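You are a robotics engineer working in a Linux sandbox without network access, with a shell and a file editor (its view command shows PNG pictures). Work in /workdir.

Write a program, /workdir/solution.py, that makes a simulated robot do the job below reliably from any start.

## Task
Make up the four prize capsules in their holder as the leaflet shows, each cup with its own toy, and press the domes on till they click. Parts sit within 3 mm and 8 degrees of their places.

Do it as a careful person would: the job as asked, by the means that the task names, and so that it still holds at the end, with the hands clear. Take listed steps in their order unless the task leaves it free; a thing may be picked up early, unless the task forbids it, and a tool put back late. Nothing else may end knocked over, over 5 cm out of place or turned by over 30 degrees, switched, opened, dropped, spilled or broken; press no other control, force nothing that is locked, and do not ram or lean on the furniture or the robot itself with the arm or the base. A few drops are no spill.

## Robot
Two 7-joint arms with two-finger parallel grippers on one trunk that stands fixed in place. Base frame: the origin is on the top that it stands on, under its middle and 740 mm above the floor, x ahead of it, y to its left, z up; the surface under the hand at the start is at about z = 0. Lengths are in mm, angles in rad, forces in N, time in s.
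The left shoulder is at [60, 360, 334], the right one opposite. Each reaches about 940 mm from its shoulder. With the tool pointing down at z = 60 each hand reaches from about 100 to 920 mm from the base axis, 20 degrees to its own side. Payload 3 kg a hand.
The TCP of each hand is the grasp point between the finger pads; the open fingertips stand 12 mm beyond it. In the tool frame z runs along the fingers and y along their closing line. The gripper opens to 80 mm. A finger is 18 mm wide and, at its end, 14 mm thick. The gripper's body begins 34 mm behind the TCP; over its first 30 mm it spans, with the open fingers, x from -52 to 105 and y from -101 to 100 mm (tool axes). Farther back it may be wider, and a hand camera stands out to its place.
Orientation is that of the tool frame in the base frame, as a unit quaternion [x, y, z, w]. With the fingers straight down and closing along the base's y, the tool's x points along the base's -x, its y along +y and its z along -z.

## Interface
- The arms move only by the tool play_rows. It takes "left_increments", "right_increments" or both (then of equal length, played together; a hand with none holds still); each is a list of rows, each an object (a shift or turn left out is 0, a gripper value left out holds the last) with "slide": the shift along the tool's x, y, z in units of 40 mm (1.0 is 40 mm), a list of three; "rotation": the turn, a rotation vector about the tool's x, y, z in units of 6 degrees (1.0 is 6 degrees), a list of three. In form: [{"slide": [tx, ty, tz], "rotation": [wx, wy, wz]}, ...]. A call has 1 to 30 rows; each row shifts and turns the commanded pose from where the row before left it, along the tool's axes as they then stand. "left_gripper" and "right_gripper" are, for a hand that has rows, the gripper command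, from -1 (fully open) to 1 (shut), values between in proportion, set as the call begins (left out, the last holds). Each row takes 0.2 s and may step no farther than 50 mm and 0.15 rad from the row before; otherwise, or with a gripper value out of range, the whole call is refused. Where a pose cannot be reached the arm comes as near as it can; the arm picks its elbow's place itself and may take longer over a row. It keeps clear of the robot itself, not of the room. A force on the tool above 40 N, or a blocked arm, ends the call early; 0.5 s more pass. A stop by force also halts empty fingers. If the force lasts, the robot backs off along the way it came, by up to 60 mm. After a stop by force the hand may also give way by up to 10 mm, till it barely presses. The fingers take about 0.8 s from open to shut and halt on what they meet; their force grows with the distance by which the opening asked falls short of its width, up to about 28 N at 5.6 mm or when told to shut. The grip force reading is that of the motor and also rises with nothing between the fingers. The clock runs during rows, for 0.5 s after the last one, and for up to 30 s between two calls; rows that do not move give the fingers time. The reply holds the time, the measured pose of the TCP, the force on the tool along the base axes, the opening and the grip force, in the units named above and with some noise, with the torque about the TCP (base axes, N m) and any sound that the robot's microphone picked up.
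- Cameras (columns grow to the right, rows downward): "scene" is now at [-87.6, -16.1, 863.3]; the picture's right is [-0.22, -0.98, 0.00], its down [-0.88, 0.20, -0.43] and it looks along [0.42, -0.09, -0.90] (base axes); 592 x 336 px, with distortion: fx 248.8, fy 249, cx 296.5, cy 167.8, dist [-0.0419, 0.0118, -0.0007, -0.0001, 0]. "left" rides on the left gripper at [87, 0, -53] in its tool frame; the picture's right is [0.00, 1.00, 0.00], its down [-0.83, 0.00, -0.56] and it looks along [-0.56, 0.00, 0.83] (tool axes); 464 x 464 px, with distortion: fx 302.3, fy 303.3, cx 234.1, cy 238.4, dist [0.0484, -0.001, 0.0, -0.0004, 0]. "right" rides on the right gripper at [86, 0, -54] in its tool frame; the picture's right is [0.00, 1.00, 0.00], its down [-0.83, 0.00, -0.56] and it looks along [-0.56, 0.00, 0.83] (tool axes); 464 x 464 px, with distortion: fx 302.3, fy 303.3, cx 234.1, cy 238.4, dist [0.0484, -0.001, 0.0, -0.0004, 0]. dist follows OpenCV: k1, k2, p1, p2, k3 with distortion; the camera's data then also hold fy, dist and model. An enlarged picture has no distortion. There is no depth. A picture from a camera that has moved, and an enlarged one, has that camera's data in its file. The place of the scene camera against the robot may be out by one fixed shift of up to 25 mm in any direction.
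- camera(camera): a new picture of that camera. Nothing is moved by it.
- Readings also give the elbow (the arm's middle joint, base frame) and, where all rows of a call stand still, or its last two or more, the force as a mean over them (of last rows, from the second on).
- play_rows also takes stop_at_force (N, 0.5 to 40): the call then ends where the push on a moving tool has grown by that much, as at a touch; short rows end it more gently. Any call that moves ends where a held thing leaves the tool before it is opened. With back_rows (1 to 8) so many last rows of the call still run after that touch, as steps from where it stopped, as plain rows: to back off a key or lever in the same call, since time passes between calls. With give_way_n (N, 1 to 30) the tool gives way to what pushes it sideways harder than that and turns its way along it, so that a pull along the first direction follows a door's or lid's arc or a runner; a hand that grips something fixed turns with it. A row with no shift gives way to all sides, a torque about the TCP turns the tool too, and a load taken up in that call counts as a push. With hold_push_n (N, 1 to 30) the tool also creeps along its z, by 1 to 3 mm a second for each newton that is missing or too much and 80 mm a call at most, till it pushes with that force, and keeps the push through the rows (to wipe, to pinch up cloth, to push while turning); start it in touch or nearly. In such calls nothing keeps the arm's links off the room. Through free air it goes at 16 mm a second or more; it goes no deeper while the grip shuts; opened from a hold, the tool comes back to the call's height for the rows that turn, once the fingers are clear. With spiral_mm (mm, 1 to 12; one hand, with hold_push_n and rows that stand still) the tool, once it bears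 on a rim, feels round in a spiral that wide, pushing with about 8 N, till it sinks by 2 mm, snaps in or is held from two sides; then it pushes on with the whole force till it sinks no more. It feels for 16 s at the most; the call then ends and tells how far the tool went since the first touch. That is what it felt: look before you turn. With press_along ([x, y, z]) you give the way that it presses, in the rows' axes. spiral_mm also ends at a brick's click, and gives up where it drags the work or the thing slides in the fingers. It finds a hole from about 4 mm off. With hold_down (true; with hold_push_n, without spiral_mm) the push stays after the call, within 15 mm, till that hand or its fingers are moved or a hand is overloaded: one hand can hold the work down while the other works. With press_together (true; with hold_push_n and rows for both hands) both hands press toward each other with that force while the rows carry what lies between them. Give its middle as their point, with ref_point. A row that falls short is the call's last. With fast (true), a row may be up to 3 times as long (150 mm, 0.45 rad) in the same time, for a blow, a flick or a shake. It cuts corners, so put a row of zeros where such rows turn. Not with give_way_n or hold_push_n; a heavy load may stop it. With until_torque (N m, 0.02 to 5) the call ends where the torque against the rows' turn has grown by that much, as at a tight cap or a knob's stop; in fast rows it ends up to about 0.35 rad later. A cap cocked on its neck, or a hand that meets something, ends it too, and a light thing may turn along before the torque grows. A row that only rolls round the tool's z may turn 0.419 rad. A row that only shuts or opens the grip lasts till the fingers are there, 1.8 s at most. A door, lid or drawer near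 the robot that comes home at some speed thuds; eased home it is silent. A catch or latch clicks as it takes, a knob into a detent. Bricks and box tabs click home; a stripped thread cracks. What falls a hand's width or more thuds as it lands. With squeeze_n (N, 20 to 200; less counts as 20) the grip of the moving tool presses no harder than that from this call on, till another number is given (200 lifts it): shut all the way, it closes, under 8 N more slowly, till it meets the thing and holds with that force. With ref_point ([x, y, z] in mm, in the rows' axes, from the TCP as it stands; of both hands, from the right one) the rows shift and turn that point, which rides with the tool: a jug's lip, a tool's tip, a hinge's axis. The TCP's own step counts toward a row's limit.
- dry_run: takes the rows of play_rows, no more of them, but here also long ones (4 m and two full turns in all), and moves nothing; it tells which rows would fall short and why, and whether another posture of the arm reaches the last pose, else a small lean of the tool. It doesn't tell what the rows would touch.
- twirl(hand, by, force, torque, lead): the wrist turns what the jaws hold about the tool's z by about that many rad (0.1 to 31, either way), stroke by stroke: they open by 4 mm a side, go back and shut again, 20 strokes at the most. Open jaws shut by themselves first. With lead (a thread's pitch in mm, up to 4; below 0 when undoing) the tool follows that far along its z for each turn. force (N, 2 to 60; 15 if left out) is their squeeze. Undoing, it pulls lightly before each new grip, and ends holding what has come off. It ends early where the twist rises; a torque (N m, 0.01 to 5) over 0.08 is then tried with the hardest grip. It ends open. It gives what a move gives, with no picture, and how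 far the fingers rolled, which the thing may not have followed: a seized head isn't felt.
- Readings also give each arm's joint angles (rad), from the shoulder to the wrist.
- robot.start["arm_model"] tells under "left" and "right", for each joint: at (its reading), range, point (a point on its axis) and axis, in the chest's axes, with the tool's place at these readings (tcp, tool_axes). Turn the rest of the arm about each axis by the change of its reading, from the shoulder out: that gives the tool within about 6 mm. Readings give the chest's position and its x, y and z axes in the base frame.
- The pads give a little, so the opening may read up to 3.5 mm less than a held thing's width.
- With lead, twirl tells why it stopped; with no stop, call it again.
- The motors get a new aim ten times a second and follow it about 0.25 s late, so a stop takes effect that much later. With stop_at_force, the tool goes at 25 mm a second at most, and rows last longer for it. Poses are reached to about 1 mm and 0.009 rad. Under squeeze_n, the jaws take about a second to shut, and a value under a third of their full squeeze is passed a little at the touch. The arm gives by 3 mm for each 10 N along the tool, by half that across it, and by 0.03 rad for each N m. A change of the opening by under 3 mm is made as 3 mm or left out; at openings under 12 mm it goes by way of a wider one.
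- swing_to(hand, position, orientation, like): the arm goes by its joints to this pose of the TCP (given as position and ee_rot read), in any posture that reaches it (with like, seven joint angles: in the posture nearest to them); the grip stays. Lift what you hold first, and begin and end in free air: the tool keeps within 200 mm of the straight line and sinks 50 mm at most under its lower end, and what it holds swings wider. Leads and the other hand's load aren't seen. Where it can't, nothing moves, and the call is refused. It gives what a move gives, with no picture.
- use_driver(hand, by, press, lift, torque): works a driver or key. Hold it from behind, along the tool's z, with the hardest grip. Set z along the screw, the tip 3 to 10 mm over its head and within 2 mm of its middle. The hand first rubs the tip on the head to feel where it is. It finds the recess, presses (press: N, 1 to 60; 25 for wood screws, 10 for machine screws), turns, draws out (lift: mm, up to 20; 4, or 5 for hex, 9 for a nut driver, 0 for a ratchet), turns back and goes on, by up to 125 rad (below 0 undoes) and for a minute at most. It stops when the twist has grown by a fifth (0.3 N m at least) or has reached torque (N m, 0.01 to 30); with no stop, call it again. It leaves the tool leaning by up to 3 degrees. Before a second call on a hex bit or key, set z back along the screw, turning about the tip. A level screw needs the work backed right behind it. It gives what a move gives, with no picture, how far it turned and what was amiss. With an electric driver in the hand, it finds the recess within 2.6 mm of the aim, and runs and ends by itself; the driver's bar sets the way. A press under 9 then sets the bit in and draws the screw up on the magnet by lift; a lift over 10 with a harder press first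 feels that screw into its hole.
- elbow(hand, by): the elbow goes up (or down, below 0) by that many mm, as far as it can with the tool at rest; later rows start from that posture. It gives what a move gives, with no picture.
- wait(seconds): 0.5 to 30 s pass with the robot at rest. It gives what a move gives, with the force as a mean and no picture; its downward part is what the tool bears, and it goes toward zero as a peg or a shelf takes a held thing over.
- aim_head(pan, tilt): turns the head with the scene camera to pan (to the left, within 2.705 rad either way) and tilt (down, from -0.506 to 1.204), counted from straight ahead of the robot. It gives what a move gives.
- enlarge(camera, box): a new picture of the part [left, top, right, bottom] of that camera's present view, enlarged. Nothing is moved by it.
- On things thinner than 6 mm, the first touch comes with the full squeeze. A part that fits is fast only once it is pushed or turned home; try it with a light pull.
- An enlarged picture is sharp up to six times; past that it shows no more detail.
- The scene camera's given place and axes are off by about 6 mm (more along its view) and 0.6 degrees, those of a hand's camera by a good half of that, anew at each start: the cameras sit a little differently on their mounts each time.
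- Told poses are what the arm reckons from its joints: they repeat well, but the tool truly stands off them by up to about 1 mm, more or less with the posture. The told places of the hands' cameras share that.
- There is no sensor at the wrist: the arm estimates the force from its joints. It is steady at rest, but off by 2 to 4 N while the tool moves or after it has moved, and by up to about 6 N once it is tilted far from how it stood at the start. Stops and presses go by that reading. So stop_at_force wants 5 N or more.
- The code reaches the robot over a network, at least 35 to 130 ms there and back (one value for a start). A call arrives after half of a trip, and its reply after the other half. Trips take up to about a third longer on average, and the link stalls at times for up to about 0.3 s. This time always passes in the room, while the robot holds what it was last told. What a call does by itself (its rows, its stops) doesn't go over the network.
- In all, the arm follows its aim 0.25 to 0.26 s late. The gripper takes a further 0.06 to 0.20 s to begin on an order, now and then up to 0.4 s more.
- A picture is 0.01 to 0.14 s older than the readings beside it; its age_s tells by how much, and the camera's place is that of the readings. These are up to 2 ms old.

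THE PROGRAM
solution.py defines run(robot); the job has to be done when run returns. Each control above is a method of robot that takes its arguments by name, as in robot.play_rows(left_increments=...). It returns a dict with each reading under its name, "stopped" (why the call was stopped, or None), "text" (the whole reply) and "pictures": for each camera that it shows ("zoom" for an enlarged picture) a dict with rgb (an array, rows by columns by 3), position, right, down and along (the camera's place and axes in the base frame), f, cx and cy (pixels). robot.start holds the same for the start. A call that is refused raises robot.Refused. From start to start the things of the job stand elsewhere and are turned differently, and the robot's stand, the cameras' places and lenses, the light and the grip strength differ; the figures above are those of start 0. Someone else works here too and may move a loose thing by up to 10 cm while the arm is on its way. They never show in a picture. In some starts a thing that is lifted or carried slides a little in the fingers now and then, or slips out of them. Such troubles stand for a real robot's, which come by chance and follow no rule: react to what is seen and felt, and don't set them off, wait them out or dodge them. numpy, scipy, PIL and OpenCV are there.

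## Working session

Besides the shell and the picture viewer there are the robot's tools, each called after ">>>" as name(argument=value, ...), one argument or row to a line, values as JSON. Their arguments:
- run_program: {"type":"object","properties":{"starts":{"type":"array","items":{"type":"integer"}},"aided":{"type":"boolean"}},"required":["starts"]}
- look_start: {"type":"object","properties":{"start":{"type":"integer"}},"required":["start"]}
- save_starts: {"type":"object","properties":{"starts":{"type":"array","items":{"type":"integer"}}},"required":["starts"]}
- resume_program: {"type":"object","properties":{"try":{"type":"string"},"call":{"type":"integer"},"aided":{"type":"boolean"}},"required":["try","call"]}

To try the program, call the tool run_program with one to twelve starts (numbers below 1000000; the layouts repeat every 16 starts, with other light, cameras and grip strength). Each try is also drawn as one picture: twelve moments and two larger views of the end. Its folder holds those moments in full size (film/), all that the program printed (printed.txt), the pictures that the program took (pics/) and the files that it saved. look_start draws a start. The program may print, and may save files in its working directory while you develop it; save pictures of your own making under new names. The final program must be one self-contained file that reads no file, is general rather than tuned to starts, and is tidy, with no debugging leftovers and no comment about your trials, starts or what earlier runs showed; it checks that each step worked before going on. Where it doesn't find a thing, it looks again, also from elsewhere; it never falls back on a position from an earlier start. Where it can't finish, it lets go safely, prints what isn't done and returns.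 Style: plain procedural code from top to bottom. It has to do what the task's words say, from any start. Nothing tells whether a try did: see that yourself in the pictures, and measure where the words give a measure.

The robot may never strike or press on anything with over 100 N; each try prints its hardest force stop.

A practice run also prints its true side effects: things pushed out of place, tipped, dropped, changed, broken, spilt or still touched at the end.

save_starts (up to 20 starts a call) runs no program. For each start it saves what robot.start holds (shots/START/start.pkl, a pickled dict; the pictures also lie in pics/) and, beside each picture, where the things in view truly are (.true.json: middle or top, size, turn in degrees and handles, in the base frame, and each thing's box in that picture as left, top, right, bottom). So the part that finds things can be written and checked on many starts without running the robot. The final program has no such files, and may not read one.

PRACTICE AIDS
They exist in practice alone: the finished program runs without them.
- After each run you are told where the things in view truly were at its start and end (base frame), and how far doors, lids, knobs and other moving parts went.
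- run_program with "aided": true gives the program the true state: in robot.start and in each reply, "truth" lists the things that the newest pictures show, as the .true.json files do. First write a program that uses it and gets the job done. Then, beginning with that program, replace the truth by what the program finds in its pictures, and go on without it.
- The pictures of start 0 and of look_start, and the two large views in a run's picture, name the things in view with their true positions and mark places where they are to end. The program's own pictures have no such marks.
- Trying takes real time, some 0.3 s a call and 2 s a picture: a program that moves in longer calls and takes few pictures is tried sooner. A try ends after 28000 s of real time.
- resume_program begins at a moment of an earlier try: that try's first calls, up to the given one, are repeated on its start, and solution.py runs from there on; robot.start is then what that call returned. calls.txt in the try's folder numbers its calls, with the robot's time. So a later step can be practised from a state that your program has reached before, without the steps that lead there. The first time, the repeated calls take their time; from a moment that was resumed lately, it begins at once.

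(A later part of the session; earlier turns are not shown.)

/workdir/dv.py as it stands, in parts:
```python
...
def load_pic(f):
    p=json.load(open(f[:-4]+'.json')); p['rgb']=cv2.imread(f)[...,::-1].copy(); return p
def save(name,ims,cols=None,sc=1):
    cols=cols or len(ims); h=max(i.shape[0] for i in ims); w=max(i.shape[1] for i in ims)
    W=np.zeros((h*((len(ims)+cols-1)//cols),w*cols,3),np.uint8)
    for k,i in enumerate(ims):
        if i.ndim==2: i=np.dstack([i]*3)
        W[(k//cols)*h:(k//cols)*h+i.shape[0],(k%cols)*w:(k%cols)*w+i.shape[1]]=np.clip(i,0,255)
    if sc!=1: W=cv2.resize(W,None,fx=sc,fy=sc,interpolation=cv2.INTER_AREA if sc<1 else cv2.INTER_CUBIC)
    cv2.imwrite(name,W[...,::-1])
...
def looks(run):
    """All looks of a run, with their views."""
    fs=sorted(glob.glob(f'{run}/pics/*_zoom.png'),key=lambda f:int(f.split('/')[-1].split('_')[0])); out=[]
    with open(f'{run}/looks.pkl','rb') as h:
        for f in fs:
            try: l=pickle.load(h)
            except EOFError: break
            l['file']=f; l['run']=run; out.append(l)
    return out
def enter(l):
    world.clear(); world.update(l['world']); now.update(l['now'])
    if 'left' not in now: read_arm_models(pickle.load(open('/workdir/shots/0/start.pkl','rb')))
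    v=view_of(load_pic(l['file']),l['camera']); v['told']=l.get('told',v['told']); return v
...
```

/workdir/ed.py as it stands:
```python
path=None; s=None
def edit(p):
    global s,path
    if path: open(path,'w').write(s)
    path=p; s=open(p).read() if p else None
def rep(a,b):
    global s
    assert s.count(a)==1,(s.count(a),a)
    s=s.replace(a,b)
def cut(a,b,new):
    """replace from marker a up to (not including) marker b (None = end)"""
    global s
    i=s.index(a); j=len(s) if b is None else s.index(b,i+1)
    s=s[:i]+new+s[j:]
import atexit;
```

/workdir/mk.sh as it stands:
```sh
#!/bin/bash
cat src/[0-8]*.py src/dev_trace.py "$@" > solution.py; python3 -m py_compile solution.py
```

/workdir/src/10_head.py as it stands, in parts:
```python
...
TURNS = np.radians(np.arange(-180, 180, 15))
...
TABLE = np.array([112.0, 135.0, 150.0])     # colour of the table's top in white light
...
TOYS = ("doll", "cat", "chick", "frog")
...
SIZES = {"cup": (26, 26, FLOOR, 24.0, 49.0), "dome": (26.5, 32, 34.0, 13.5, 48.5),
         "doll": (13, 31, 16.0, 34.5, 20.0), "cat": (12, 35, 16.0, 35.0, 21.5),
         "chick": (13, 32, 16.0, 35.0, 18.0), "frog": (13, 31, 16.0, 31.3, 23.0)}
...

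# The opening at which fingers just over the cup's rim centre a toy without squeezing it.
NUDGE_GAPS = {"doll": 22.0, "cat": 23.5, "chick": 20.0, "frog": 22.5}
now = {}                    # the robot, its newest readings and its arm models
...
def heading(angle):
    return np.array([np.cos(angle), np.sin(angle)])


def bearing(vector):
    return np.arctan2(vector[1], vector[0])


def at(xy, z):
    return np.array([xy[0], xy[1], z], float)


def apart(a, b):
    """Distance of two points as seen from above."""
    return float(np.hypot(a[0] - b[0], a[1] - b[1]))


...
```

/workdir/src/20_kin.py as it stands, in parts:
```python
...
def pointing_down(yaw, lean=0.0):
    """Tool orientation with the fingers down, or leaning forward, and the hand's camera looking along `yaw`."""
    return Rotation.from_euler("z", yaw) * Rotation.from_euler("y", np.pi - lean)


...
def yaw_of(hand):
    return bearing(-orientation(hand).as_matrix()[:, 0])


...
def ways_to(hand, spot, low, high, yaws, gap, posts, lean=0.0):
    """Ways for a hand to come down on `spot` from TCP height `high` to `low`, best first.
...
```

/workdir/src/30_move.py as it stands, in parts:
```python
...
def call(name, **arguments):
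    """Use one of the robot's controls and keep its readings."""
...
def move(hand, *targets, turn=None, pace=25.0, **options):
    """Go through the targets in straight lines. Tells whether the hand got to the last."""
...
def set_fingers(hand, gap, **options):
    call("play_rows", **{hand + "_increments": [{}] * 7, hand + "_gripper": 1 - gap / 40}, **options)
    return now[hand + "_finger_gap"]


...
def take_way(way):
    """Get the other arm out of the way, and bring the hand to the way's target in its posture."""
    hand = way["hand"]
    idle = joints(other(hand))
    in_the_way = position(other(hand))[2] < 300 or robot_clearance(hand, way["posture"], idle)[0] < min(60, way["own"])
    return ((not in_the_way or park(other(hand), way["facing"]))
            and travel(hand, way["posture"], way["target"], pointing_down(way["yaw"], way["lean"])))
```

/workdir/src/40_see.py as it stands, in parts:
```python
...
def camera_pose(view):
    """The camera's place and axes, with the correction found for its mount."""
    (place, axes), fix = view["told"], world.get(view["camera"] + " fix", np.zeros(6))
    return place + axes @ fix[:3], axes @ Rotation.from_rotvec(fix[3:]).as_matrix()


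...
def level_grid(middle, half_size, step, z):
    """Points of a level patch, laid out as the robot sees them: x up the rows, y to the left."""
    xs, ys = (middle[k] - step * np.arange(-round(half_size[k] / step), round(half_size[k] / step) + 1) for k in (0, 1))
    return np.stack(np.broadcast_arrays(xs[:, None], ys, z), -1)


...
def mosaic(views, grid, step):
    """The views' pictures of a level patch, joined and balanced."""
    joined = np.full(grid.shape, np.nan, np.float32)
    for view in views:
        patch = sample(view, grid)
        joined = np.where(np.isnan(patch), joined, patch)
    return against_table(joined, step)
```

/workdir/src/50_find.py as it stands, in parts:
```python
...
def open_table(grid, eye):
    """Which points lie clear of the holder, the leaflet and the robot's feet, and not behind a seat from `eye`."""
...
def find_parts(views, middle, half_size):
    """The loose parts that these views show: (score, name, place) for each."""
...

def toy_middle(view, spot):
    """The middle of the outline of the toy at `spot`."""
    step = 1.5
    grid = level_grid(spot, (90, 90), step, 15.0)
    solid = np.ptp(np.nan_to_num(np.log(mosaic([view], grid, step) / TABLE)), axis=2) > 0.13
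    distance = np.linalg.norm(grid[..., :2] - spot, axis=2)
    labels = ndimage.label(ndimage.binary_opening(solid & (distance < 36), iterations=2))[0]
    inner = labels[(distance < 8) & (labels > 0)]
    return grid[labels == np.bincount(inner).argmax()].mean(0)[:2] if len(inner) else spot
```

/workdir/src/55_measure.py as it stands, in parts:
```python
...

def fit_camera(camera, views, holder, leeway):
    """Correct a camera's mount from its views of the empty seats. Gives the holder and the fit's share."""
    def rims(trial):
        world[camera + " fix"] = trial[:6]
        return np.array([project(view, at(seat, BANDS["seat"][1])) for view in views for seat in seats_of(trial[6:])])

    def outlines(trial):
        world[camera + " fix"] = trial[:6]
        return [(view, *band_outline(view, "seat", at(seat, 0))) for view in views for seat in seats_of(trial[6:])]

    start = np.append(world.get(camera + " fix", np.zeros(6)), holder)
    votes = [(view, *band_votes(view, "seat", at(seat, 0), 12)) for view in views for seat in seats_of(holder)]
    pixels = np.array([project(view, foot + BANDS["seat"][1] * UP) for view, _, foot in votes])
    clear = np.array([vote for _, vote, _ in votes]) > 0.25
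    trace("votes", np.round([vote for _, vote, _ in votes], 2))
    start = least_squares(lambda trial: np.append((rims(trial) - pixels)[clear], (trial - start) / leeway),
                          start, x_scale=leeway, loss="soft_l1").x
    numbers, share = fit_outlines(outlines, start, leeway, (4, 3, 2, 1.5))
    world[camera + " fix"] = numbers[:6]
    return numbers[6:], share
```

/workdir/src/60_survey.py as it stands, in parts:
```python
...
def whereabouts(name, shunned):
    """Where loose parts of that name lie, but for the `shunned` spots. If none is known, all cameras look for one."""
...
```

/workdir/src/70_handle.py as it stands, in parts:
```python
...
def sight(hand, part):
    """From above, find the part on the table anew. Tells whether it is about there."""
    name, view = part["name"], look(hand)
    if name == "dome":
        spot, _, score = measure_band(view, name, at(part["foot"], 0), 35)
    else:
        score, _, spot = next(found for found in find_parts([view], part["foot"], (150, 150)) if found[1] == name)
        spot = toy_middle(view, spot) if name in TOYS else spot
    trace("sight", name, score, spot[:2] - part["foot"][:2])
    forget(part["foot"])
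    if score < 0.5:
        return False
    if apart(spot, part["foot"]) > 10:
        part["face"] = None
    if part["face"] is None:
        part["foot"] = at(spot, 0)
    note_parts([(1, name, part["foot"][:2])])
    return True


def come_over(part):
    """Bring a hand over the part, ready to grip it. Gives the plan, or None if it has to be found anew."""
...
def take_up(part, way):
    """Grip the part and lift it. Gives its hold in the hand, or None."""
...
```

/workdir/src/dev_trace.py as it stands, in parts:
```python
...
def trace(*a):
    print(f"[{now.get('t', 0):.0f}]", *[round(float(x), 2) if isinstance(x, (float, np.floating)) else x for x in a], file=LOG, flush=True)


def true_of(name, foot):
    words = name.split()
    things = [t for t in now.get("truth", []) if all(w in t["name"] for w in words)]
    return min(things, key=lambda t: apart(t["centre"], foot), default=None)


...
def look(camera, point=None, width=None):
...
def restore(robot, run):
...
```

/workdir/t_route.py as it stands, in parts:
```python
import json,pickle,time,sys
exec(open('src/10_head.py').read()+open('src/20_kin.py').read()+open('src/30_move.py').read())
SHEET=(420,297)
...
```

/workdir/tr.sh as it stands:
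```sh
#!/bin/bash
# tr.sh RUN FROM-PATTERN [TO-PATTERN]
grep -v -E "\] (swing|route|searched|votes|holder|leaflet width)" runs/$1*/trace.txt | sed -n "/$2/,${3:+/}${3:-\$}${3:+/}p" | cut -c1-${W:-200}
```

```bash
cd /workdir && python3 sm.py 040 | cut -c1-150; W=130 ./tr.sh 040_start9 "===== chick" | head -24
```

```text
## runs/040_start10 
[80] STOPPED play_rows  4 (right hand):   <pink cup 0 >
[181] STOPPED play_rows  4 (right hand):   <purple cup 3 >
[204] STOPPED play_rows  4 (right hand):   <purple cup 3 >
[229] STOPPED play_rows  4 (right hand):   <purple cup 3 >
[252] STOPPED play_rows  4 (right hand):   <purple cup 3 >
[275] STOPPED play_rows  4 (right hand):   <purple cup 3 >
[412] STOPPED play_rows  4 (left hand): the held thing left the tool  <frog 3 >
[413] LOST frog [149.26  38.47  45.4 ] 135.3 (None, 0.6) | err [ 9.26 -2.53 45.4 ] tilt 0 yaw err -1.7  <frog 3 >
[420] LOST frog [149.26  38.47   0.  ] 135.3 0 | err [ 9.26 -2.53  0.  ] tilt 0 yaw err -1.7  <frog 3 >
cup 1.5 dol 2.3/0 dom 1.5 | cup 0.9 cat 1.9/0 dom 0.9 | cup 1.0 chi 1.7/-1 dom 1.0 | cup 0.9 fro 1.5/1 dom 0.9 [655]
## runs/040_start11 
[109] route None  <orange cup 2 >
[109] route None  <orange cup 2 >
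[219] SET RIGHT doll 0.78 [-1.74  0.18  0.  ] 83.99  <doll 0 >
cup 1.6 dol 2.6/0 dom 1.6 | cup 1.3 cat 1.3/-1 dom 1.3 | cup 1.0 chi 1.0/-1 dom 1.0 | cup 0.7 fro 0.6/0 dom 0.7 [530]
## runs/040_start12 

cup 1.9 dol 0.5/-1 dom 1.9 | cup 1.2 cat 1.2/-1 dom 1.2 | cup 2.3 chi 3.0/-1 dom 2.3 | cup 2.3 fro 2.8/0 dom 2.3 [510]
## runs/040_start13 
[340] SET RIGHT frog 2.11 [1.71 0.41 0.  ] -76.53  <frog 3 >
cup 0.8 dol 0.8/0 dom 0.8 | cup 0.3 cat 1.2/-1 dom 0.3 | cup 0.7 chi 0.9/-1 dom 0.7 | cup 0.9 fro 1.4/-2 dom 0.9 [576]
## runs/040_start15 
[138] BRING purple cup 3  right 0.42 4 26.36 [191.5 280.5   0. ]
[178] STOPPED swing_to stopped (right hand): the held thing left the tool  <purple cup 3 >
[178] LOST purple cup [296.92 140.93  48.18] None ('stopped (right hand): the held thing left the tool  <purple cup 3 >
[185] LOST purple cup [296.92 140.93   0.  ] None 0 | err [ 24.92 -42.07   0.  ] tilt 0  <purple cup 3 >
[278] SET RIGHT cat 0.94 [-1.12  0.73  0.  ] 56.89  <cat 1 >
[362] SET RIGHT frog 0.35 [-2.22 -0.83  0.  ] -69.63  <frog 3 >
cup 0.6 dol 1.6/0 dom 0.6 | cup 1.3 cat 0.3/-1 dom 1.3 | cup 0.2 chi 0.2/-1 dom 0.2 | cup 1.2 fro 1.4/0 dom 1.2 [599]
## runs/040_start19 
[70] held (3, 0.1) 0.73 [ 3.19  0.79 -1.74] [-0.37  0.6 ] 0.62  <pink cup 0 >
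[295] BRING frog 3  right 0.3 3 9.58 [ 92.5 217.5   0. ]
[362] SET RIGHT frog 0.31 [ 1.88 -1.2   0.  ] 57.39  <frog 3 >
[535] BRING dome 3  right 0.3 3 2.15 [ 131.54 -478.58    0.  ]
[582] held (3, 0.1) 0.0 [-0.03  0.23 -0.02] [-0.22 -0.09] 0.49  <dome 3 >
cup 0.7 dol 0.7/-1 dom 0.7 | cup 0.3 cat 1.5/1 dom 0.3 | cup 0.3 chi 0.3/0 dom 0.3 | cup 0.4 fro 0.8/0 dom 0.4 [612]
## runs/040_start4 
[146] BRING purple cup 3  right 0.42 4 23.22 [173.5 261.    0. ]
[355] SET RIGHT frog 1.41 [ 3.83 -1.96  0.  ] 62.96  <frog 3 >
cup 0.5 dol 1.5/-1 dom 0.5 | cup 0.2 cat 1.5/0 dom 0.2 | cup 1.2 chi 1.4/-1 dom 1.2 | cup 0.6 fro 1.6/-1 dom 0.6 [579]
## runs/040_start5 
[264] BRING chick 2  left 0.42 4 3.77 [ 196.04 -341.88    0.  ]
[363] SET RIGHT frog 0.71 [ 2.7  -1.63  0.  ] 58.81  <frog 3 >
cup 0.9 dol 0.9/0 dom 0.9 | cup 0.6 cat 0.6/2 dom 0.6 | cup 0.9 chi 1.4/-1 dom 0.9 | cup 1.2 fro 1.2/-1 dom 1.2 [590]
## runs/040_start9 Not done: capsule 3 from the left lacks its chick, dome. The chick: it doesn't get into its place.
[144] STOPPED play_rows  4 (right hand):   <purple cup 3 >
[190] BRING cat 1  right 0.42 4 26.62 [139. 228.   0.]
[290] BRING chick 2  left 0 0 125.73 [ 287.63 -106.91    0.  ]
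[324] BRING chick 2  left 0 0 125.87 [ 287.43 -107.98    0.  ]
[358] BRING chick 2  left 0 0 125.59 [ 287.44 -107.05    0.  ]
[392] BRING chick 2  left 0 0 125.03 [ 286.48 -108.12    0.  ]
[427] BRING chick 2  left 0 0 124.99 [ 286.51 -107.87    0.  ]
[462] BRING chick 2  left 0 0 124.97 [ 286.43 -108.06    0.  ]
[497] BRING chick 2  left 0 0 125.2 [ 286.63 -108.19    0.  ]
[531] BRING chick 2  left 0 0 125.09 [ 286.62 -107.9     0.  ]
[565] BRING chick 2  left 0 0 124.95 [ 286.47 -107.88    0.  ]
[598] BRING chick 2  left 0 0 125.1 [ 286.59 -108.01    0.  ]
[598] NOTE stuck chick it doesn't get into its place  <chick 2 >
[665] BRING chick 2  left 0 0 125.06 [ 286.53 -108.05    0.  ]
... 22 more
cup 0.5 dol 1.0/0 dom 0.5 | cup 0.7 cat 1.9/-1 dom 0.7 | cup 1.2 fro 1.2/0 dom 1.2 [1503]
[249] ===== chick 2 [ 271. -108.    0.]
[258] sight chick 0.95 [15.59  0.55]
[258] face chick [ 286.59 -107.45    0.  ] None False | err [13.59  1.55  0.  ] tilt 0
[264] sight chick 0.99 [-14.32  -0.32]
[264] face chick [ 272.28 -107.76    0.  ] None False | err [-0.72  1.24  0.  ] tilt 0
[273] sight chick 0.94 [0.1  0.48]
[273] face chick [ 272.09 -107.95    0.  ] -135.4 True | err [-0.91  1.05  0.  ] tilt 0 yaw err 0.6
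[283] sight chick 0.94 [15.55  1.04]
[283] face chick [ 287.63 -106.91    0.  ] None False | err [14.63  2.09  0.  ] tilt 0
[290] BRING OUT {'name': 'chick', 'seat': 2, 'foot': array([ 287.63, -106.91,    0.  ]), 'face': None, 'failed': [], 'shunned': []
[290] sight chick 0.99 [-15.52  -1.17]
[290] ===== chick 2 [ 272.11 -108.08    0.  ]
[292] sight chick 1.0 [ 0.52 -0.09]
[292] face chick [ 272.63 -108.16    0.  ] None False | err [-0.37  0.84  0.  ] tilt 0
[297] sight chick 0.95 [14.06 -0.03]
[297] face chick [ 286.68 -108.19    0.  ] None False | err [13.68  0.81  0.  ] tilt 0
[307] sight chick 0.95 [-14.46   0.89]
[307] face chick [ 271.81 -108.06    0.  ] -134.9 True | err [-1.19  0.94  0.  ] tilt 0 yaw err 1.1
[316] sight chick 0.94 [15.62  0.08]
[316] face chick [ 287.43 -107.98    0.  ] None False | err [14.43  1.02  0.  ] tilt 0
[324] BRING OUT {'name': 'chick', 'seat': 2, 'foot': array([ 287.43, -107.98,    0.  ]), 'face': None, 'failed': [], 'shunned': []
[324] sight chick 0.99 [-15.01   0.28]
[324] ===== chick 2 [ 272.41 -107.7     0.  ]
[326] sight chick 1.0 [ 0.3  -0.44]
```

```bash
cd /workdir && W=170 ./tr.sh 040_start10 "===== purple cup" "===== doll" | head -64
```

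```text
[153] ===== purple cup 3 [190. 219.   0.]
[163] sight purple cup 0.89 [-3.  3.]
[163] band purple cup [187.7  219.78   0.  ] None 0.39 | err [-1.3   1.78  0.  ] tilt 0
[169] band purple cup [188.45 218.69   1.48] None 1.0 | err [-0.55  0.69  1.48] tilt 0
[173] gripped 48.4 [-0.    0.02 -0.1 ]
[176] under [0.08 1.46 0.  ] 0.44
[176] held (3, 0.1) 0.73 [-1.14 -0.14  0.48] [ 0.37 -0.26] 0.99
[176] over purple cup [ 338.8  -152.44   49.98] None 0 | err [-0.2   0.56  0.98] tilt 0
[178] line up [0.16 0.69] 0.29
[180] line up [-0.44  0.09] 0.29
[181] STOPPED play_rows stopped in row 4 (right hand): the force on the tool changed by as much as was asked; the commanded pose now lies on the row's line, as far along 
[181] down [ 0.54  0.21 13.18] stopped in row 4 (right hand): the force on the tool changed by as much as was asked; the commanded pose now lies on the row's line, as far
[187] band purple cup [ 340.99 -148.97   12.  ] None 0.46 | err [-0.01  1.03  0.  ] tilt 0
[187] ring [ -0.08   1.66 -12.  ] 0.36
[187] sits purple cup [1.29 0.28 0.  ] 0.0
[187] ===== purple cup 3 [ 340.99 -148.97   12.  ]
[189] band purple cup [ 340.94 -148.98   12.  ] None 0.44 | err [-0.06  1.02  0.  ] tilt 0
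[189] ring [ -0.13   1.66 -12.  ] 0.35
[189] sits purple cup [1.29 0.27 0.  ] 0.0
[195] band purple cup [ 340.6  -149.2    13.41] None 0.97 | err [-0.4   0.8   1.41] tilt 0
[198] gripped 48.4 [0.16 0.38 0.1 ]
[200] under [0.03 1.27 0.  ] 0.49
[200] held (3, 0.1) 0.73 [ 0.12  0.48 -0.3 ] [0.89 0.44] 0.81
[200] over purple cup [ 339.06 -151.37   48.81] None 0 | err [0.06 0.63 0.81] tilt 0
[202] line up [-0.15 -0.07] 0.21
[204] STOPPED play_rows stopped in row 4 (right hand): the force on the tool changed by as much as was asked; the commanded pose now lies on the row's line, as far along 
[204] down [ 0.75  0.67 13.41] stopped in row 4 (right hand): the force on the tool changed by as much as was asked; the commanded pose now lies on the row's line, as far
[210] band purple cup [ 341.   -149.04   12.  ] None 0.46 | err [-0.    0.96  0.  ] tilt 0
[210] ring [ -0.17   1.6  -12.  ] 0.34
[210] sits purple cup [1.39 0.27 0.  ] 0.0
[210] ===== purple cup 3 [ 341.   -149.04   12.  ]
[212] band purple cup [ 340.97 -149.06   12.  ] None 0.47 | err [-0.03  0.94  0.  ] tilt 0
[212] ring [ -0.18   1.53 -12.  ] 0.35
[212] sits purple cup [1.37 0.32 0.  ] 0.0
[218] band purple cup [ 340.44 -149.35   13.41] None 0.99 | err [-0.56  0.65  1.41] tilt 0
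[221] gripped 48.4 [0.13 0.26 0.2 ]
[224] under [0.18 1.65 0.  ] 0.44
[224] held (3, 0.1) 0.73 [ 0.16  0.55 -0.32] [1.2  0.63] 0.81
[224] over purple cup [ 339.35 -151.06   49.11] None 0 | err [-0.65  0.94  1.11] tilt 0
[226] line up [ 0.11 -0.6 ] -0.39
[227] line up [ 0.11 -0.4 ] -0.19
[229] STOPPED play_rows stopped in row 4 (right hand): the force on the tool changed by as much as was asked; the commanded pose now lies on the row's line, as far along 
[229] down [ 0.39  0.2  13.21] stopped in row 4 (right hand): the force on the tool changed by as much as was asked; the commanded pose now lies on the row's line, as far
[235] band purple cup [ 340.92 -148.93   12.  ] None 0.47 | err [-0.08  1.07  0.  ] tilt 0
[235] ring [ -0.14   1.52 -12.  ] 0.3
[235] sits purple cup [1.28 0.45 0.  ] 0.0
[235] ===== purple cup 3 [ 340.92 -148.93   12.  ]
[236] band purple cup [ 340.9  -148.86   12.  ] None 0.53 | err [-0.1   1.14  0.  ] tilt 0
[236] ring [ -0.16   1.66 -12.  ] 0.29
[236] sits purple cup [1.27 0.39 0.  ] 0.0
[242] band purple cup [ 340.29 -149.28   13.44] None 1.0 | err [-0.71  0.72  1.44] tilt 0
[246] gripped 48.4 [-0.2  -0.04 -0.  ]
[248] under [-0.09  1.58  0.  ] 0.44
[248] held (3, 0.1) 0.73 [-0.94 -0.08  0.47] [0.55 0.05] 1.0
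[248] over purple cup [ 339.16 -151.05   49.24] None 0 | err [-0.84  0.95  1.24] tilt 0
[250] line up [-0.37 -0.28] -0.06
[252] STOPPED play_rows stopped in row 4 (right hand): the force on the tool changed by as much as was asked; the commanded pose now lies on the row's line, as far along 
[252] down [ 0.47  0.58 13.24] stopped in row 4 (right hand): the force on the tool changed by as much as was asked; the commanded pose now lies on the row's line, as far
[258] band purple cup [ 340.56 -148.29   12.  ] None 0.43 | err [0.56 1.71 0.  ] tilt 0
[258] ring [ -0.33   1.89 -12.  ] 0.33
[258] sits purple cup [1.11 0.73 0.  ] 0.0
[258] ===== purple cup 3 [ 340.56 -148.29   12.  ]
[259] band purple cup [ 340.55 -148.24   12.  ] None 0.47 | err [0.55 1.76 0.  ] tilt 0
[259] ring [ -0.25   1.9  -12.  ] 0.25
```

```bash
cd /workdir && cat e21.py | head -30; grep -n -E "^\[[0-9]+\] (loose|=====)" runs/040_start12/trace.txt | head -3 | cut -c1-100; awk 'NR>30 && NR<62' runs/040_start12/calls.txt | cut -c1-90; python3 - <<'E'
import pickle
E
```

```text
def run(robot):
    part = restore(robot, "027_start14")
    hand = min(HANDS, key=lambda h: position(h)[2])
    goal = seat_foot(part); hold = in_hand(hand, part); yaw = yaw_of(hand); rng = np.random.default_rng(0); D = []
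    R = pointing_down(yaw)
    T = lambda v: R.inv().apply(at(v, 0))[:2]
    toy = lambda: np.array(true_of(world["toys"][part["seat"]], goal)["centre"][:2] + [true_of(world["toys"][part["seat"]], goal)["yaw"]])
    def state():
        d = true_of("dome", goal); c = true_of(world["cups"][part["seat"]], goal)
        return "z%d" % d["centre"][2] + ("t%d" % d["tilt"] if d["tilt"] else "") + ("ct%d" % c["tilt"] if c["tilt"] else "")

    def see():
        follow(hand, part, hold)
        v = look(hand, (at(goal, 25) + part["foot"] + 15 * UP) / 2, 110)
        cup = measure_band(v, "cup", at(goal, FLOOR), 4, free=(3, 0))[0]
        v = look(hand, part["foot"] + 1.5 * UP, 70)
        dome = orientation(hand).inv().apply(measure_band(v, "dome", part["foot"], 4, free=(3, 0), squash=max(0.01, (51.5 - now[hand + "_finger_gap"]) / 2))[0] - position(hand))
        return cup, dome

    for k in range(16):
        cup, dome = see()
        hold = (dome, None)
        off = rng.normal(0, 0.5, 2) + 0.3 * (goal - cup)[:2]
        line_up(hand, hold, at(cup[:2] + off, 42), yaw, 3)
        t0 = toy()
        sink(hand, 3.2, pace=5)
        low = position(hand) + orientation(hand).apply(dome); t1 = toy(); g = now[hand + "_finger_gap"]
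        set_fingers(hand, g + 2.5); t2 = toy(); s2 = state()
39:[51] loose [('pink cup', array([244., 225.])), ('blue cup', array([338.5, 316.5])), ('orange cup'
40:[51] ===== pink cup 0 [244. 225.   0.]
59:[81] ===== blue cup 1 [338.5 316.5   0. ]
31 42.2 s swing_to
32 42.4 s enlarge
33 44.8 s swing_to
34 44.9 s enlarge
35 51.1 s swing_to
36 51.2 s enlarge
37 55.7 s swing_to
38 58.2 s swing_to
39 58.3 s enlarge
40 58.5 s enlarge
41 60.7 s play_rows
42 61.6 s play_rows
43 64.3 s play_rows
44 64.3 s enlarge
45 67.1 s play_rows
46 68.7 s play_rows
47 70.5 s swing_to
48 70.5 s enlarge
49 70.6 s enlarge
50 72.3 s play_rows
51 73.5 s play_rows
52 74.8 s play_rows
53 76.8 s play_rows
54 79.0 s play_rows
55 80.6 s play_rows
56 80.6 s enlarge
57 80.7 s enlarge
58 84.2 s swing_to
59 86.9 s swing_to
60 86.9 s enlarge
61 87.2 s enlarge
```

```bash
cd /workdir && cat > e22.py <<'E'


def views_round(hand, part):
    t = true_of(part["name"], part["foot"]); trace("NOW", t)
    spot = at(t["centre"], 0); part["foot"] = spot
    y0 = yaw_of(hand)
    move(hand, at(spot, 81), turn=pointing_down(y0))
    for d in (-1.5, 0, 1.5):
        move(hand, at(spot, 81), turn=pointing_down(y0 + d))
        look(hand, at(spot, 14), 90)
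    move(hand, at(spot + at(30 * heading(y0), 0), 90), turn=pointing_down(y0, -0.3))
    move(hand, at(spot + at(10 * heading(y0), 0), 70), turn=pointing_down(y0, -0.6))
    look(hand, at(spot, 14), 60)
    move(hand, at(spot, 81), turn=pointing_down(y0))


def run(robot):
    restore(robot, "040_start12")
    for name, spot in zip(TOYS, ((470, 230), (450, 330), (460, 430), (440, 160))):
        place = whereabouts(name, [])[0]
        part = {"name": name, "seat": 1, "foot": at(place, 0), "face": None, "failed": [], "shunned": []}
        plan = come_over(part)
        hand = plan[0]["hand"]
        hold = take_up(part, plan[0])
        spot = np.array(spot) * [1, 1 if hand == "left" else -1] - [0, 0 if hand == "left" else 160]
        spot = np.array([(230, 110), (300, 110), (300, 190), (215, -110)][TOYS.index(name)])
        ways = ways_to(hand, spot, 81, 81, TURNS, 80, [])
        ways.sort(key=lambda w: w["cost"] + abs(w["posture"][6] + 0.8))
        next(w for w in ways if take_way(w))
        y0 = yaw_of(hand)
        move(hand, at(spot, 45), turn=pointing_down(y0, -0.85))
        set_fingers(hand, 60); now[hand]["load"] = 0
        call("wait", seconds=2)
        move(hand, at(spot, 90), turn=pointing_down(y0))
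        look(hand)
        part["foot"] = at(spot, 0)
        views_round(hand, part)
E
./mk.sh e22.py
```

```text
(no output)
```

>>> resume_program(
  try="040_start12",
  call=39,
  aided=true,
)

```text
start 12: the program ran to its end; ended at 267 s after 137 calls; force stops 0; side effects: none; picture: runs/041_start12/film.png
truly, at the start (base frame, mm): pink capsule cup middle [241.0, 226.0, 13.0], turned -121.0 degrees; toy doll middle [253.0, -387.0, 16.0], turned 116.0 degrees; blue capsule cup middle [336.0, 318.0, 13.0], turned 21.0 degrees; toy cat middle [432.0, -223.0, 18.0], turned 48.0 degrees; orange capsule cup middle [435.0, 86.0, 13.0], turned 164.0 degrees; toy chick middle [264.0, -124.0, 16.0], turned -76.0 degrees; purple capsule cup middle [110.0, 47.0, 13.0], turned 175.0 degrees; toy frog middle [185.0, -26.0, 15.0], turned -153.0 degrees; clear capsule dome middle [455.0, -288.0, 16.0], turned 75.0 degrees; clear capsule dome middle [435.0, -114.0, 16.0], turned -67.0 degrees; clear capsule dome middle [160.0, -190.0, 16.0], turned 21.0 degrees; capsule leaflet middle [630.0, -213.0, 133.0], turned -91.0 degrees
truly, at the end (base frame, mm): pink capsule cup middle [241.0, 226.0, 13.0], turned -121.0 degrees; toy doll middle [218.0, 149.0, 12.0], turned 15.0 degrees; blue capsule cup middle [336.0, 318.0, 13.0], turned 21.0 degrees; orange capsule cup middle [435.0, 86.0, 13.0], turned 164.0 degrees; toy chick middle [309.0, 194.0, 12.0], turned -114.0 degrees; purple capsule cup middle [110.0, 47.0, 13.0], turned 175.0 degrees; toy frog middle [217.0, -106.0, 13.0], turned 150.0 degrees; clear capsule dome middle [455.0, -288.0, 16.0], turned 75.0 degrees; clear capsule dome middle [435.0, -114.0, 16.0], turned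 -67.0 degrees; clear capsule dome middle [160.0, -190.0, 16.0], turned 21.0 degrees; capsule leaflet middle [630.0, -213.0, 133.0], turned -91.0 degrees
```

```bash
cd /workdir && grep NOW runs/041_start12/trace.txt | cut -c1-170; cat > t_x.py <<'E'
from dv import *
L=[l for l in looks('runs/041_start12') if l['by']=='views_round']
for l in L[3::4]: enter(l); print(true_of(l['part']['name'],l['part']['foot']))
save('tmp.png',[load_pic(l['file'])['rgb'] for l in L],8,0.42)
E
python3 t_x.py
```

```text
[96] NOW {'name': 'toy doll', 'centre': [218.0, 149.0, 12.0], 'size': [26.0, 26.0, 31.0], 'yaw': 15.0, 'tilt': 105, 'foot_top_z': [-6.0, 30.0]}
[148] NOW {'name': 'toy cat', 'centre': [304.0, 113.0, 12.0], 'size': [24.0, 24.0, 35.0], 'yaw': 27.0, 'tilt': 92, 'foot_top_z': [-5.0, 28.0]}
[204] NOW {'name': 'toy chick', 'centre': [309.0, 194.0, 12.0], 'size': [26.0, 26.0, 32.0], 'yaw': -114.0, 'tilt': 107, 'foot_top_z': [-10.0, 34.0]}
[250] NOW {'name': 'toy frog', 'centre': [217.0, -106.0, 13.0], 'size': [26.0, 26.0, 29.0], 'yaw': 150.0, 'tilt': 93, 'foot_top_z': [-1.0, 27.0]}
{'name': 'toy doll', 'centre': [218.0, 149.0, 12.0], 'size': [26.0, 26.0, 31.0], 'yaw': 15.0, 'tilt': 105, 'foot_top_z': [-6.0, 30.0]}
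{'name': 'toy cat', 'centre': [304.0, 113.0, 12.0], 'size': [24.0, 24.0, 35.0], 'yaw': 27.0, 'tilt': 92, 'foot_top_z': [-5.0, 28.0]}
{'name': 'toy chick', 'centre': [309.0, 194.0, 12.0], 'size': [26.0, 26.0, 32.0], 'yaw': -114.0, 'tilt': 107, 'foot_top_z': [-10.0, 34.0]}
{'name': 'toy frog', 'centre': [217.0, -106.0, 13.0], 'size': [26.0, 26.0, 29.0], 'yaw': 150.0, 'tilt': 93, 'foot_top_z': [-1.0, 27.0]}
```

View /workdir/tmp.png

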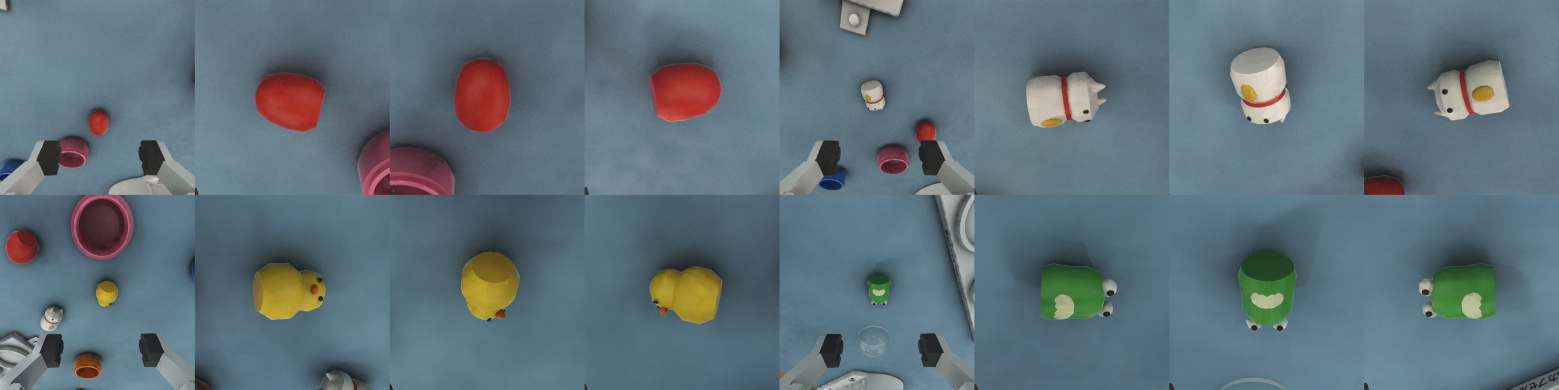

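```bash
cd /workdir && cat > p.py <<'E'
from ed import *
edit('src/10_head.py')
rep('''# The opening at which''','''# A toy's rough shape: its radius at the foot, at each further fifth of its height, and at the top.
PROFILES = {"doll": (9.5, 12.5, 13, 12, 9, 2), "cat": (11, 12, 12, 11, 10.5, 4),
            "chick": (8.5, 12.8, 12.6, 10.5, 8.5, 2), "frog": (12.5, 13, 13, 12, 9, 6)}

# The opening at which''')
edit('src/50_find.py')
cut('\n\ndef toy_middle',None,'')
edit('src/55_measure.py')
rep('''def fit_camera(''','''def toy_outline(view, spot):
    """The camera's place, and how far the toy at `spot` reaches in each direction as seen on a level."""
    step, eye = 0.75, camera_pose(view)[0]
    grid = level_grid(spot, (75, 75), step, 14.0)
    solid = np.ptp(np.nan_to_num(np.log(mosaic([view], grid, step) / TABLE)), axis=2) > 0.16
    distance = np.linalg.norm(grid[..., :2] - spot[:2], axis=2)
    labels = ndimage.label(ndimage.binary_opening(solid & open_table(grid, eye) & (distance < 38), iterations=2))[0]
    inner = labels[(distance < 12) & (labels > 0)]
    points = grid[labels == np.bincount(inner).argmax()] if len(inner) else at(spot, 0)[None]
    return eye, (points[:, :2] @ heading(TURNS)).max(0)


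def toy_body(toy, tilt, toward):
    """Points round a toy, from its middle, with its head tipped by `tilt` to the bearing `toward`."""
    heights = np.linspace(-0.5, 0.5, 6) * SIZES[toy][1]
    points = [at(radius * way, height) for radius, height in zip(PROFILES[toy], heights) for way in heading(TURNS).T]
    return Rotation.from_euler("yz", [tilt, toward]).apply(points)


def fit_toy(toy, outlines, spot, tilt=0.0, toward=0.0):
    """Fit a toy that stands or lies on the table to its outlines. Gives the misfit, and x, y, tilt and bearing."""
    def misses(trial):
        body = toy_body(toy, trial[2] * bool(tilt), trial[3])
        body += at(trial, -body[:, 2].min())
        casts = [eye + (body - eye) * (14 - eye[2]) / (body[:, 2:] - eye[2]) for eye, _ in outlines]
        return np.append([(cast[:, :2] @ heading(TURNS)).max(0) - reach for cast, (_, reach) in zip(casts, outlines)],
                         (trial[2:] - [tilt, toward]) * [12, 1])

    fit = least_squares(misses, [*spot[:2], tilt, toward], x_scale=[1, 1, 0.1, 0.1], loss="soft_l1", max_nfev=20)
    return fit.cost / len(fit.fun), fit.x


def fit_camera(''')
edit('src/70_handle.py')
rep('''spot = toy_middle(view, spot) if name in TOYS else spot''','''spot = fit_toy(name, [toy_outline(view, spot)], spot)[1][:2] if name in TOYS else spot''')
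edit(None)
E
python3 p.py && cat > t_toy.py <<'E'
from dv import *
import dv
dv.trace=lambda *a:None
L=[l for l in looks('runs/041_start12') if l['by']=='views_round']
REST={'doll':1.83,'cat':1.6,'chick':1.87,'frog':1.62}
for k in range(4):
    name=L[4*k+1]['part']['name']; O=[]
    for l in L[4*k+1:4*k+4]:
        v=enter(l); t=true_of(name,l['part']['foot']); O.append(toy_outline(v,np.array(t['centre'][:2])+[3,-4]))
    t0=time.time()
    F=sorted([fit_toy(name,O,t['centre'])]+[fit_toy(name,O,t['centre'],1.75,a) for a in TURNS[::6]],key=lambda f:f[0])
    print(name,t['centre'],t['tilt'],round(time.time()-t0,2))
    for c,x in F: print('   %.3f'%c,x[:2]-t['centre'][:2],np.degrees(x[2:]))
E
python3 t_toy.py
```

```text
doll [218.0, 149.0, 12.0] 105 0.12
   6.388 [1.93 0.55] [101.8    0.23]
   6.400 [1.92 0.54] [102.6   -0.39]
   6.642 [-1.16 -1.15] [  81.53 -151.27]
   6.647 [-1.16 -1.1 ] [  81.   -151.91]
   7.121 [-0.27 -0.06] [-0.    0.01]
cat [304.0, 113.0, 12.0] 92 0.15
   4.935 [5.9 1.4] [0.  7.5]
   5.304 [1.24 1.26] [ 102.45 -161.53]
   5.311 [1.24 1.26] [ 102.46 -161.52]
   5.600 [6.95 3.35] [81.96 22.2 ]
   5.645 [7.85 3.08] [121.53  49.71]
chick [309.0, 194.0, 12.0] 107 0.17
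   4.662 [-2.97 -2.45] [-0.  0.]
   4.893 [-1.44 -0.32] [85.59 59.26]
   4.897 [-1.47 -0.32] [85.41 59.32]
   4.919 [-4.55 -4.13] [ 135.54 -108.56]
   4.932 [-4.79 -3.98] [ 136.01 -115.94]
frog [217.0, -106.0, 13.0] 93 0.16
   5.365 [ 0.52 -0.76] [0.  7.5]
   5.369 [ 2.59 -2.13] [ 88.05 -34.94]
   5.372 [ 2.58 -2.14] [ 88.11 -35.08]
   5.644 [-1.98  0.86] [  99.15 -208.93]
   5.649 [-2.    0.81] [ 99.18 151.57]
```

```bash
cd /workdir && cat > t_x.py <<'E'
from dv import *
L=[l for l in looks('runs/041_start12') if l['by']=='views_round']
ims=[];ms=[];m2=[]
for k in range(4):
    name=L[4*k+1]['part']['name']
    for l in L[4*k+1:4*k+3]:
        v=enter(l); t=true_of(name,l['part']['foot'])
        grid=level_grid(t['centre'],(60,60),0.75,14.); m=mosaic([v],grid,0.75)
        ims.append(np.nan_to_num(m)); c=np.nan_to_num(np.log(m/TABLE)); ms.append(np.ptp(c,axis=2)*600); m2.append((np.ptp(c,axis=2)>0.16)*255)
save('tmp.png',ims+ms+m2,8,1)
E
python3 t_x.py
```

```text
(no output)
```

View /workdir/tmp.png

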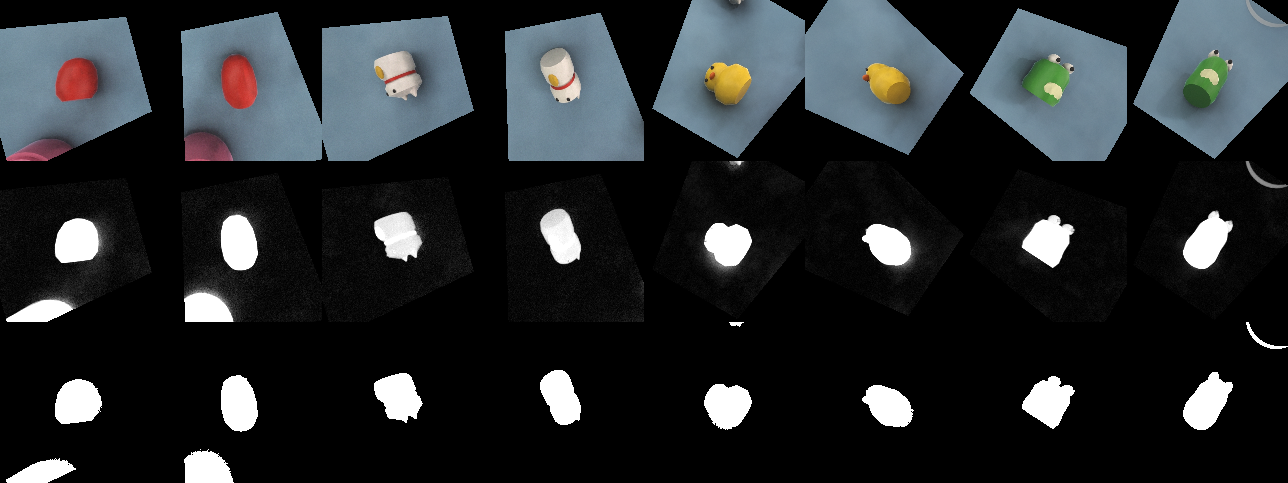

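```bash
cd /workdir && python3 - <<'E'
from ed import *
edit('dv.py')
cut("    with open(f'{run}/looks.pkl'","def enter","""    with open(f'{run}/looks.pkl','rb') as h:
        while True:
            try: out.append(pickle.load(h))
            except EOFError: break
    if len(fs)>len(out): fs=fs[len(fs)-len(out):]
    for l,f in zip(out,fs): l['file']=f; l['run']=run
    return [l for l in out if 'file' in l]
""")
edit(None)
E
sed -i 's/L\[4\*k+1:4\*k+4\]/L[4*k:4*k+3]/' t_toy.py; python3 t_toy.py
```

```text
doll [218.0, 149.0, 12.0] 105 0.17
   0.375 [ 2.96 -1.82] [105.6  -77.63]
   0.385 [ 3.07 -1.76] [104.65 -75.32]
   0.732 [2.44 1.79] [68.75 96.07]
   0.741 [2.27 1.84] [  69.85 -260.46]
   1.373 [2.  1.5] [ 0. -0.]
cat [304.0, 113.0, 12.0] 92 0.13
   0.198 [ 1.9  -1.13] [ 97.92 117.  ]
   0.203 [ 1.9  -1.13] [  97.91 -242.96]
   0.702 [ 4.57 -6.41] [ 83.4  -63.92]
   0.708 [ 4.57 -6.41] [ 83.4  -63.88]
   2.114 [ 3.23 -5.74] [0. 0.]
chick [309.0, 194.0, 12.0] 107 0.16
   0.595 [-0.37  1.38] [ 84.57 -30.08]
   0.600 [-0.37  1.37] [ 84.58 -30.18]
   0.983 [-4.18  2.08] [  92.89 -193.58]
   1.026 [-3.23  3.95] [ 93.   135.08]
   1.454 [-2.76  2.61] [-0.  0.]
frog [217.0, -106.0, 13.0] 93 0.11
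   0.419 [-1.52 -2.68] [  82.25 -119.81]
   0.424 [-1.53 -2.67] [  82.25 -119.86]
   1.064 [1.21 1.95] [83.66 59.85]
   1.072 [1.47 1.7 ] [84.43 56.25]
   2.380 [-0.38 -0.66] [ 0. -0.]
```

```bash
cd /workdir && sed -i 's/axis=2) > 0.16$/axis=2) > 0.22/' src/55_measure.py && cat > t_prof.py <<'E'
from dv import *
import dv
dv.trace=lambda *a:None
L=[l for l in looks('runs/041_start12') if l['by']=='views_round']
DIR={'doll':-76,'cat':117,'chick':-25,'frog':-120}
for k in range(4):
    name=L[4*k+1]['part']['name']; O=[]
    for l in L[4*k:4*k+4]:
        v=enter(l); t=true_of(name,l['part']['foot']); O.append(toy_outline(v,np.array(t['centre'][:2])))
    tilt=np.radians(t['tilt']); H=SIZES[name][1]
    def misses(x):
        hs=np.linspace(-0.5,0.5,6)*H
        pts=np.array([at(r*w,h) for r,h in zip(x[3:9],hs) for w in heading(TURNS).T])
        body=Rotation.from_euler('yz',[tilt,x[2]]).apply(pts); body+=at(x,-body[:,2].min())
        m=[((e+(body-e)*(14-e[2])/(body[:,2:]-e[2]))[:,:2]@heading(TURNS)).max(0)-r for e,r in O]
        return np.append(m,0.3*(x[3:9]-PROFILES[name]))
    f=least_squares(misses,[*t['centre'][:2],np.radians(DIR[name]),*PROFILES[name]],loss='soft_l1')
    print(name,f.cost/len(f.fun),f.x[:2]-t['centre'][:2],np.degrees(f.x[2]),f.x[3:],t['yaw'])
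    print(np.round(f.fun[:96].reshape(4,24),0).astype(int))
E
python3 t_prof.py
```

```text
doll 0.11703333138174875 [ 2.46 -0.77] -77.75723171238883 [ 8.34 12.79 13.29 12.59 10.93  5.57] 15.0
[[-1 -1  0  0  0  1  1  1  0  0  0  0  0  0 -1 -1 -1  0  0  0  0  0  0  0]
 [ 1  0  0  0  0  0  0  0  0  0 -1  0  0  0  0  0  0  0  0  0  0  0  0  0]
 [ 1  1  1  0  0 -1  0  0  0  0 -1 -1 -1  0  0  0  0  0  1  1  1  1  1  0]
 [-1 -1 -1  0 -1  0  0  0  1  1  0  1  1  1  1  1  0  0  0  0  0  0 -1 -1]]
cat 0.14671106227734054 [ 1.78 -1.47] 118.2373102051002 [10.   12.35 12.45 11.   10.48  1.99] 27.0
[[ 1  0  1  0  0  1  1  0  0  0  0  0  0  0  0 -1 -1  0  0  1  0  0  0  1]
 [ 0  0  0  0 -1  0  0  0  0  0  0  0  0  0  1  0  0  0  1  0  0  0  0  0]
 [ 1  0  1  0 -1  0  0  0  0  0  0  0  0  0  1  0  0 -2 -1  1  1  0  0  1]
 [-1 -1  0  0  0  0  1  1  1  1  1  1  1  0  1  0  0  0  0  1  0 -1 -2 -1]]
chick 0.11577603997007524 [-0.17  1.08] -33.81982162125715 [ 9.12 12.91 13.18 10.5  10.65  3.96] -114.0
[[ 0  0  0  0  0  0  1  0 -1  0  0  1  1  0  2  2  1  0  1  0  0  0  0  0]
 [ 0  0  0  0  0  0  1  0  0  1  0  0 -1 -1 -1  0  0  0  0  0  0  0 -1 -1]
 [ 0 -1  0 -1 -1  0  0  0  0  1  1  0 -1 -1 -1  0  0  0  0  0  0  0  0  0]
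 [ 0  1  0  1  0  1  0 -1 -1  0  0 -1 -1  0  0  1  0  0  0  0  1  1  0  0]]
frog 0.21189359670937405 [-0.8  -1.44] -120.0079137104685 [11.59 12.99 13.   13.13  9.    9.89] 150.0
[[-1 -1 -1 -1  0 -1  1  2  3  1  1  0  1  1  1  0  0  0  0  0  0  0  0  0]
 [ 0  0  1  2  3  1  0 -1 -1  0  0  0  0  0  0  0 -1  0  0  0  0  0  0  0]
 [ 4  2  1  0  0  0  0  0  0  1  0  0  0  0  0  0 -1  0  0  0  0  0  1  1]
 [ 0 -1 -1 -1  0 -1 -1 -1 -1  0  0  0  0  0  0  0  0  0  1  1  0  0  0  0]]
```

```bash
cd /workdir && cat > p.py <<'E'
from ed import *
edit('src/10_head.py')
cut('PROFILES = ','\n# The opening at which','''PROFILES = {"doll": (8.5, 12.8, 13.3, 12.6, 10.9, 5.5), "cat": (10, 12.3, 12.4, 11, 10.5, 3),
            "chick": (9, 12.9, 13.2, 10.5, 10.3, 4), "frog": (11.7, 13, 13, 12.8, 9.5, 8.5)}
LYING = {"doll": 1.83, "cat": 1.6, "chick": 1.87, "frog": 1.62}     # how far it has tipped when it lies
''')
edit(None)
E
python3 p.py; sed -i 's/t\[.centre.\],1.75,a)/t["centre"],LYING[name],a)/' t_toy.py; python3 t_toy.py | grep -v "^$" | awk '{print}' | head -24; cat > t_sight.py <<'E'
from dv import *
import dv
dv.trace=lambda *a:None
from multiprocessing import Pool
def one(run):
    out=[]
    for l in looks(run):
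        if l['by']=='sight' and l['part']['name'] in TOYS:
            v=enter(l); name=l['part']['name']; t=true_of(name,l['part']['foot'])
            if not t or len([o for o in out if o[0]==name])>3: continue
            score,_,spot=next(f for f in find_parts([v],l['part']['foot'],(150,150)) if f[1]==name)
            if score<0.5: continue
            o=toy_outline(v,spot); c,x=fit_toy(name,[o],spot)
            cl=min(fit_toy(name,[o],spot,LYING[name],a)[0] for a in TURNS[::6])
            out.append((name,t['tilt'],apart(x,t['centre']),apart(spot,t['centre']),c,cl,run[-8:],round(l['now']['t'])))
    return out
with Pool(2) as p: R=sum(p.map(one,sorted(glob.glob('runs/040*')+glob.glob('runs/038*'))),[])
for name in TOYS:
    A=np.array([r[2:6] for r in R if r[0]==name and r[1]<5])
    print(name,len(A),'median',np.median(A,0),'max',A.max(0),'lying better',(A[:,3]<A[:,2]).mean())
print([ (r[0],r[1],*np.round(r[2:6],2),*r[6:]) for r in R if r[1]>5 or r[2]>3.5 or r[4]>0.6])
E
python3 t_sight.py | sed 's/np.float64//g'
```

```text
doll [218.0, 149.0, 12.0] 105 0.13
   0.082 [ 2.72 -0.8 ] [104.12 -77.93]
   0.091 [ 2.72 -0.8 ] [104.11 -77.85]
   0.447 [2.38 1.1 ] [ 81.94 100.25]
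   0.457 [2.38 1.11] [  81.98 -259.7 ]
   1.023 [2.39 0.51] [ 0.   29.91]
cat [304.0, 113.0, 12.0] 92 0.12
   0.094 [ 2.11 -1.5 ] [ 92.34 117.09]
   0.099 [ 2.11 -1.5 ] [  92.35 -242.88]
   0.535 [ 4.55 -6.05] [ 86.48 -62.4 ]
   0.539 [ 4.55 -6.05] [ 86.48 -62.35]
   2.132 [ 3.33 -5.77] [ -0.  -29.8]
chick [309.0, 194.0, 12.0] 107 0.15
   0.153 [-0.2   0.96] [107.84 -33.52]
   0.233 [-0.21  0.98] [ 98.72 -34.72]
   0.587 [-3.71  3.22] [  79.96 -212.85]
   0.590 [-3.71  3.22] [ 79.92 147.08]
   0.987 [-2.64  2.64] [ 0.   14.92]
frog [217.0, -106.0, 13.0] 93 0.12
   0.245 [-0.93 -1.64] [  85.78 -120.43]
   0.249 [-0.94 -1.64] [  85.77 -120.48]
   0.603 [0.43 0.72] [85.01 59.93]
   0.608 [0.43 0.72] [85.03 59.87]
   2.066 [0.29 0.42] [-0. -0.]
doll 45 median [0.78 6.13 0.3  0.15] max [3.24 9.63 0.5  0.22] lying better 1.0
cat 43 median [0.69 9.12 0.06 0.21] max [13.27 23.02  9.81  7.91] lying better 0.06976744186046512
chick 41 median [0.69 1.12 0.33 0.16] max [7.28 9.19 9.06 7.75] lying better 1.0
frog 40 median [1.57 1.53 0.38 0.26] max [2.34 4.72 1.12 0.54] lying better 0.975
[('frog', 0, (0.42), (1.12), (1.12), (0.33), '8_start1', 266), ('frog', 0, (0.87), (0.81), (1.09), (0.38), '8_start1', 268), ('cat', 92, (4.39), (2.55), (1.58), (0.09), '8_start3', 320), ('cat', 92, (1.96), (6.72), (0.96), (0.14), '8_start3', 329), ('frog', 0, (2.03), (2.24), (0.65), (0.47), '8_start3', 740), ('cat', 0, (13.27), (7.82), (9.81), (7.9), '8_start4', 286), ('cat', 0, (11.86), (8.25), (9.8), (7.91), '0_start4', 239), ('cat', 0, (3.35), (23.02), (1.43), (0.77), '0_start9', 190), ('chick', 0, (5.72), (2.69), (8.91), (7.62), '0_start9', 258), ('chick', 0, (7.28), (4.4), (9.06), (7.75), '0_start9', 283)]
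```

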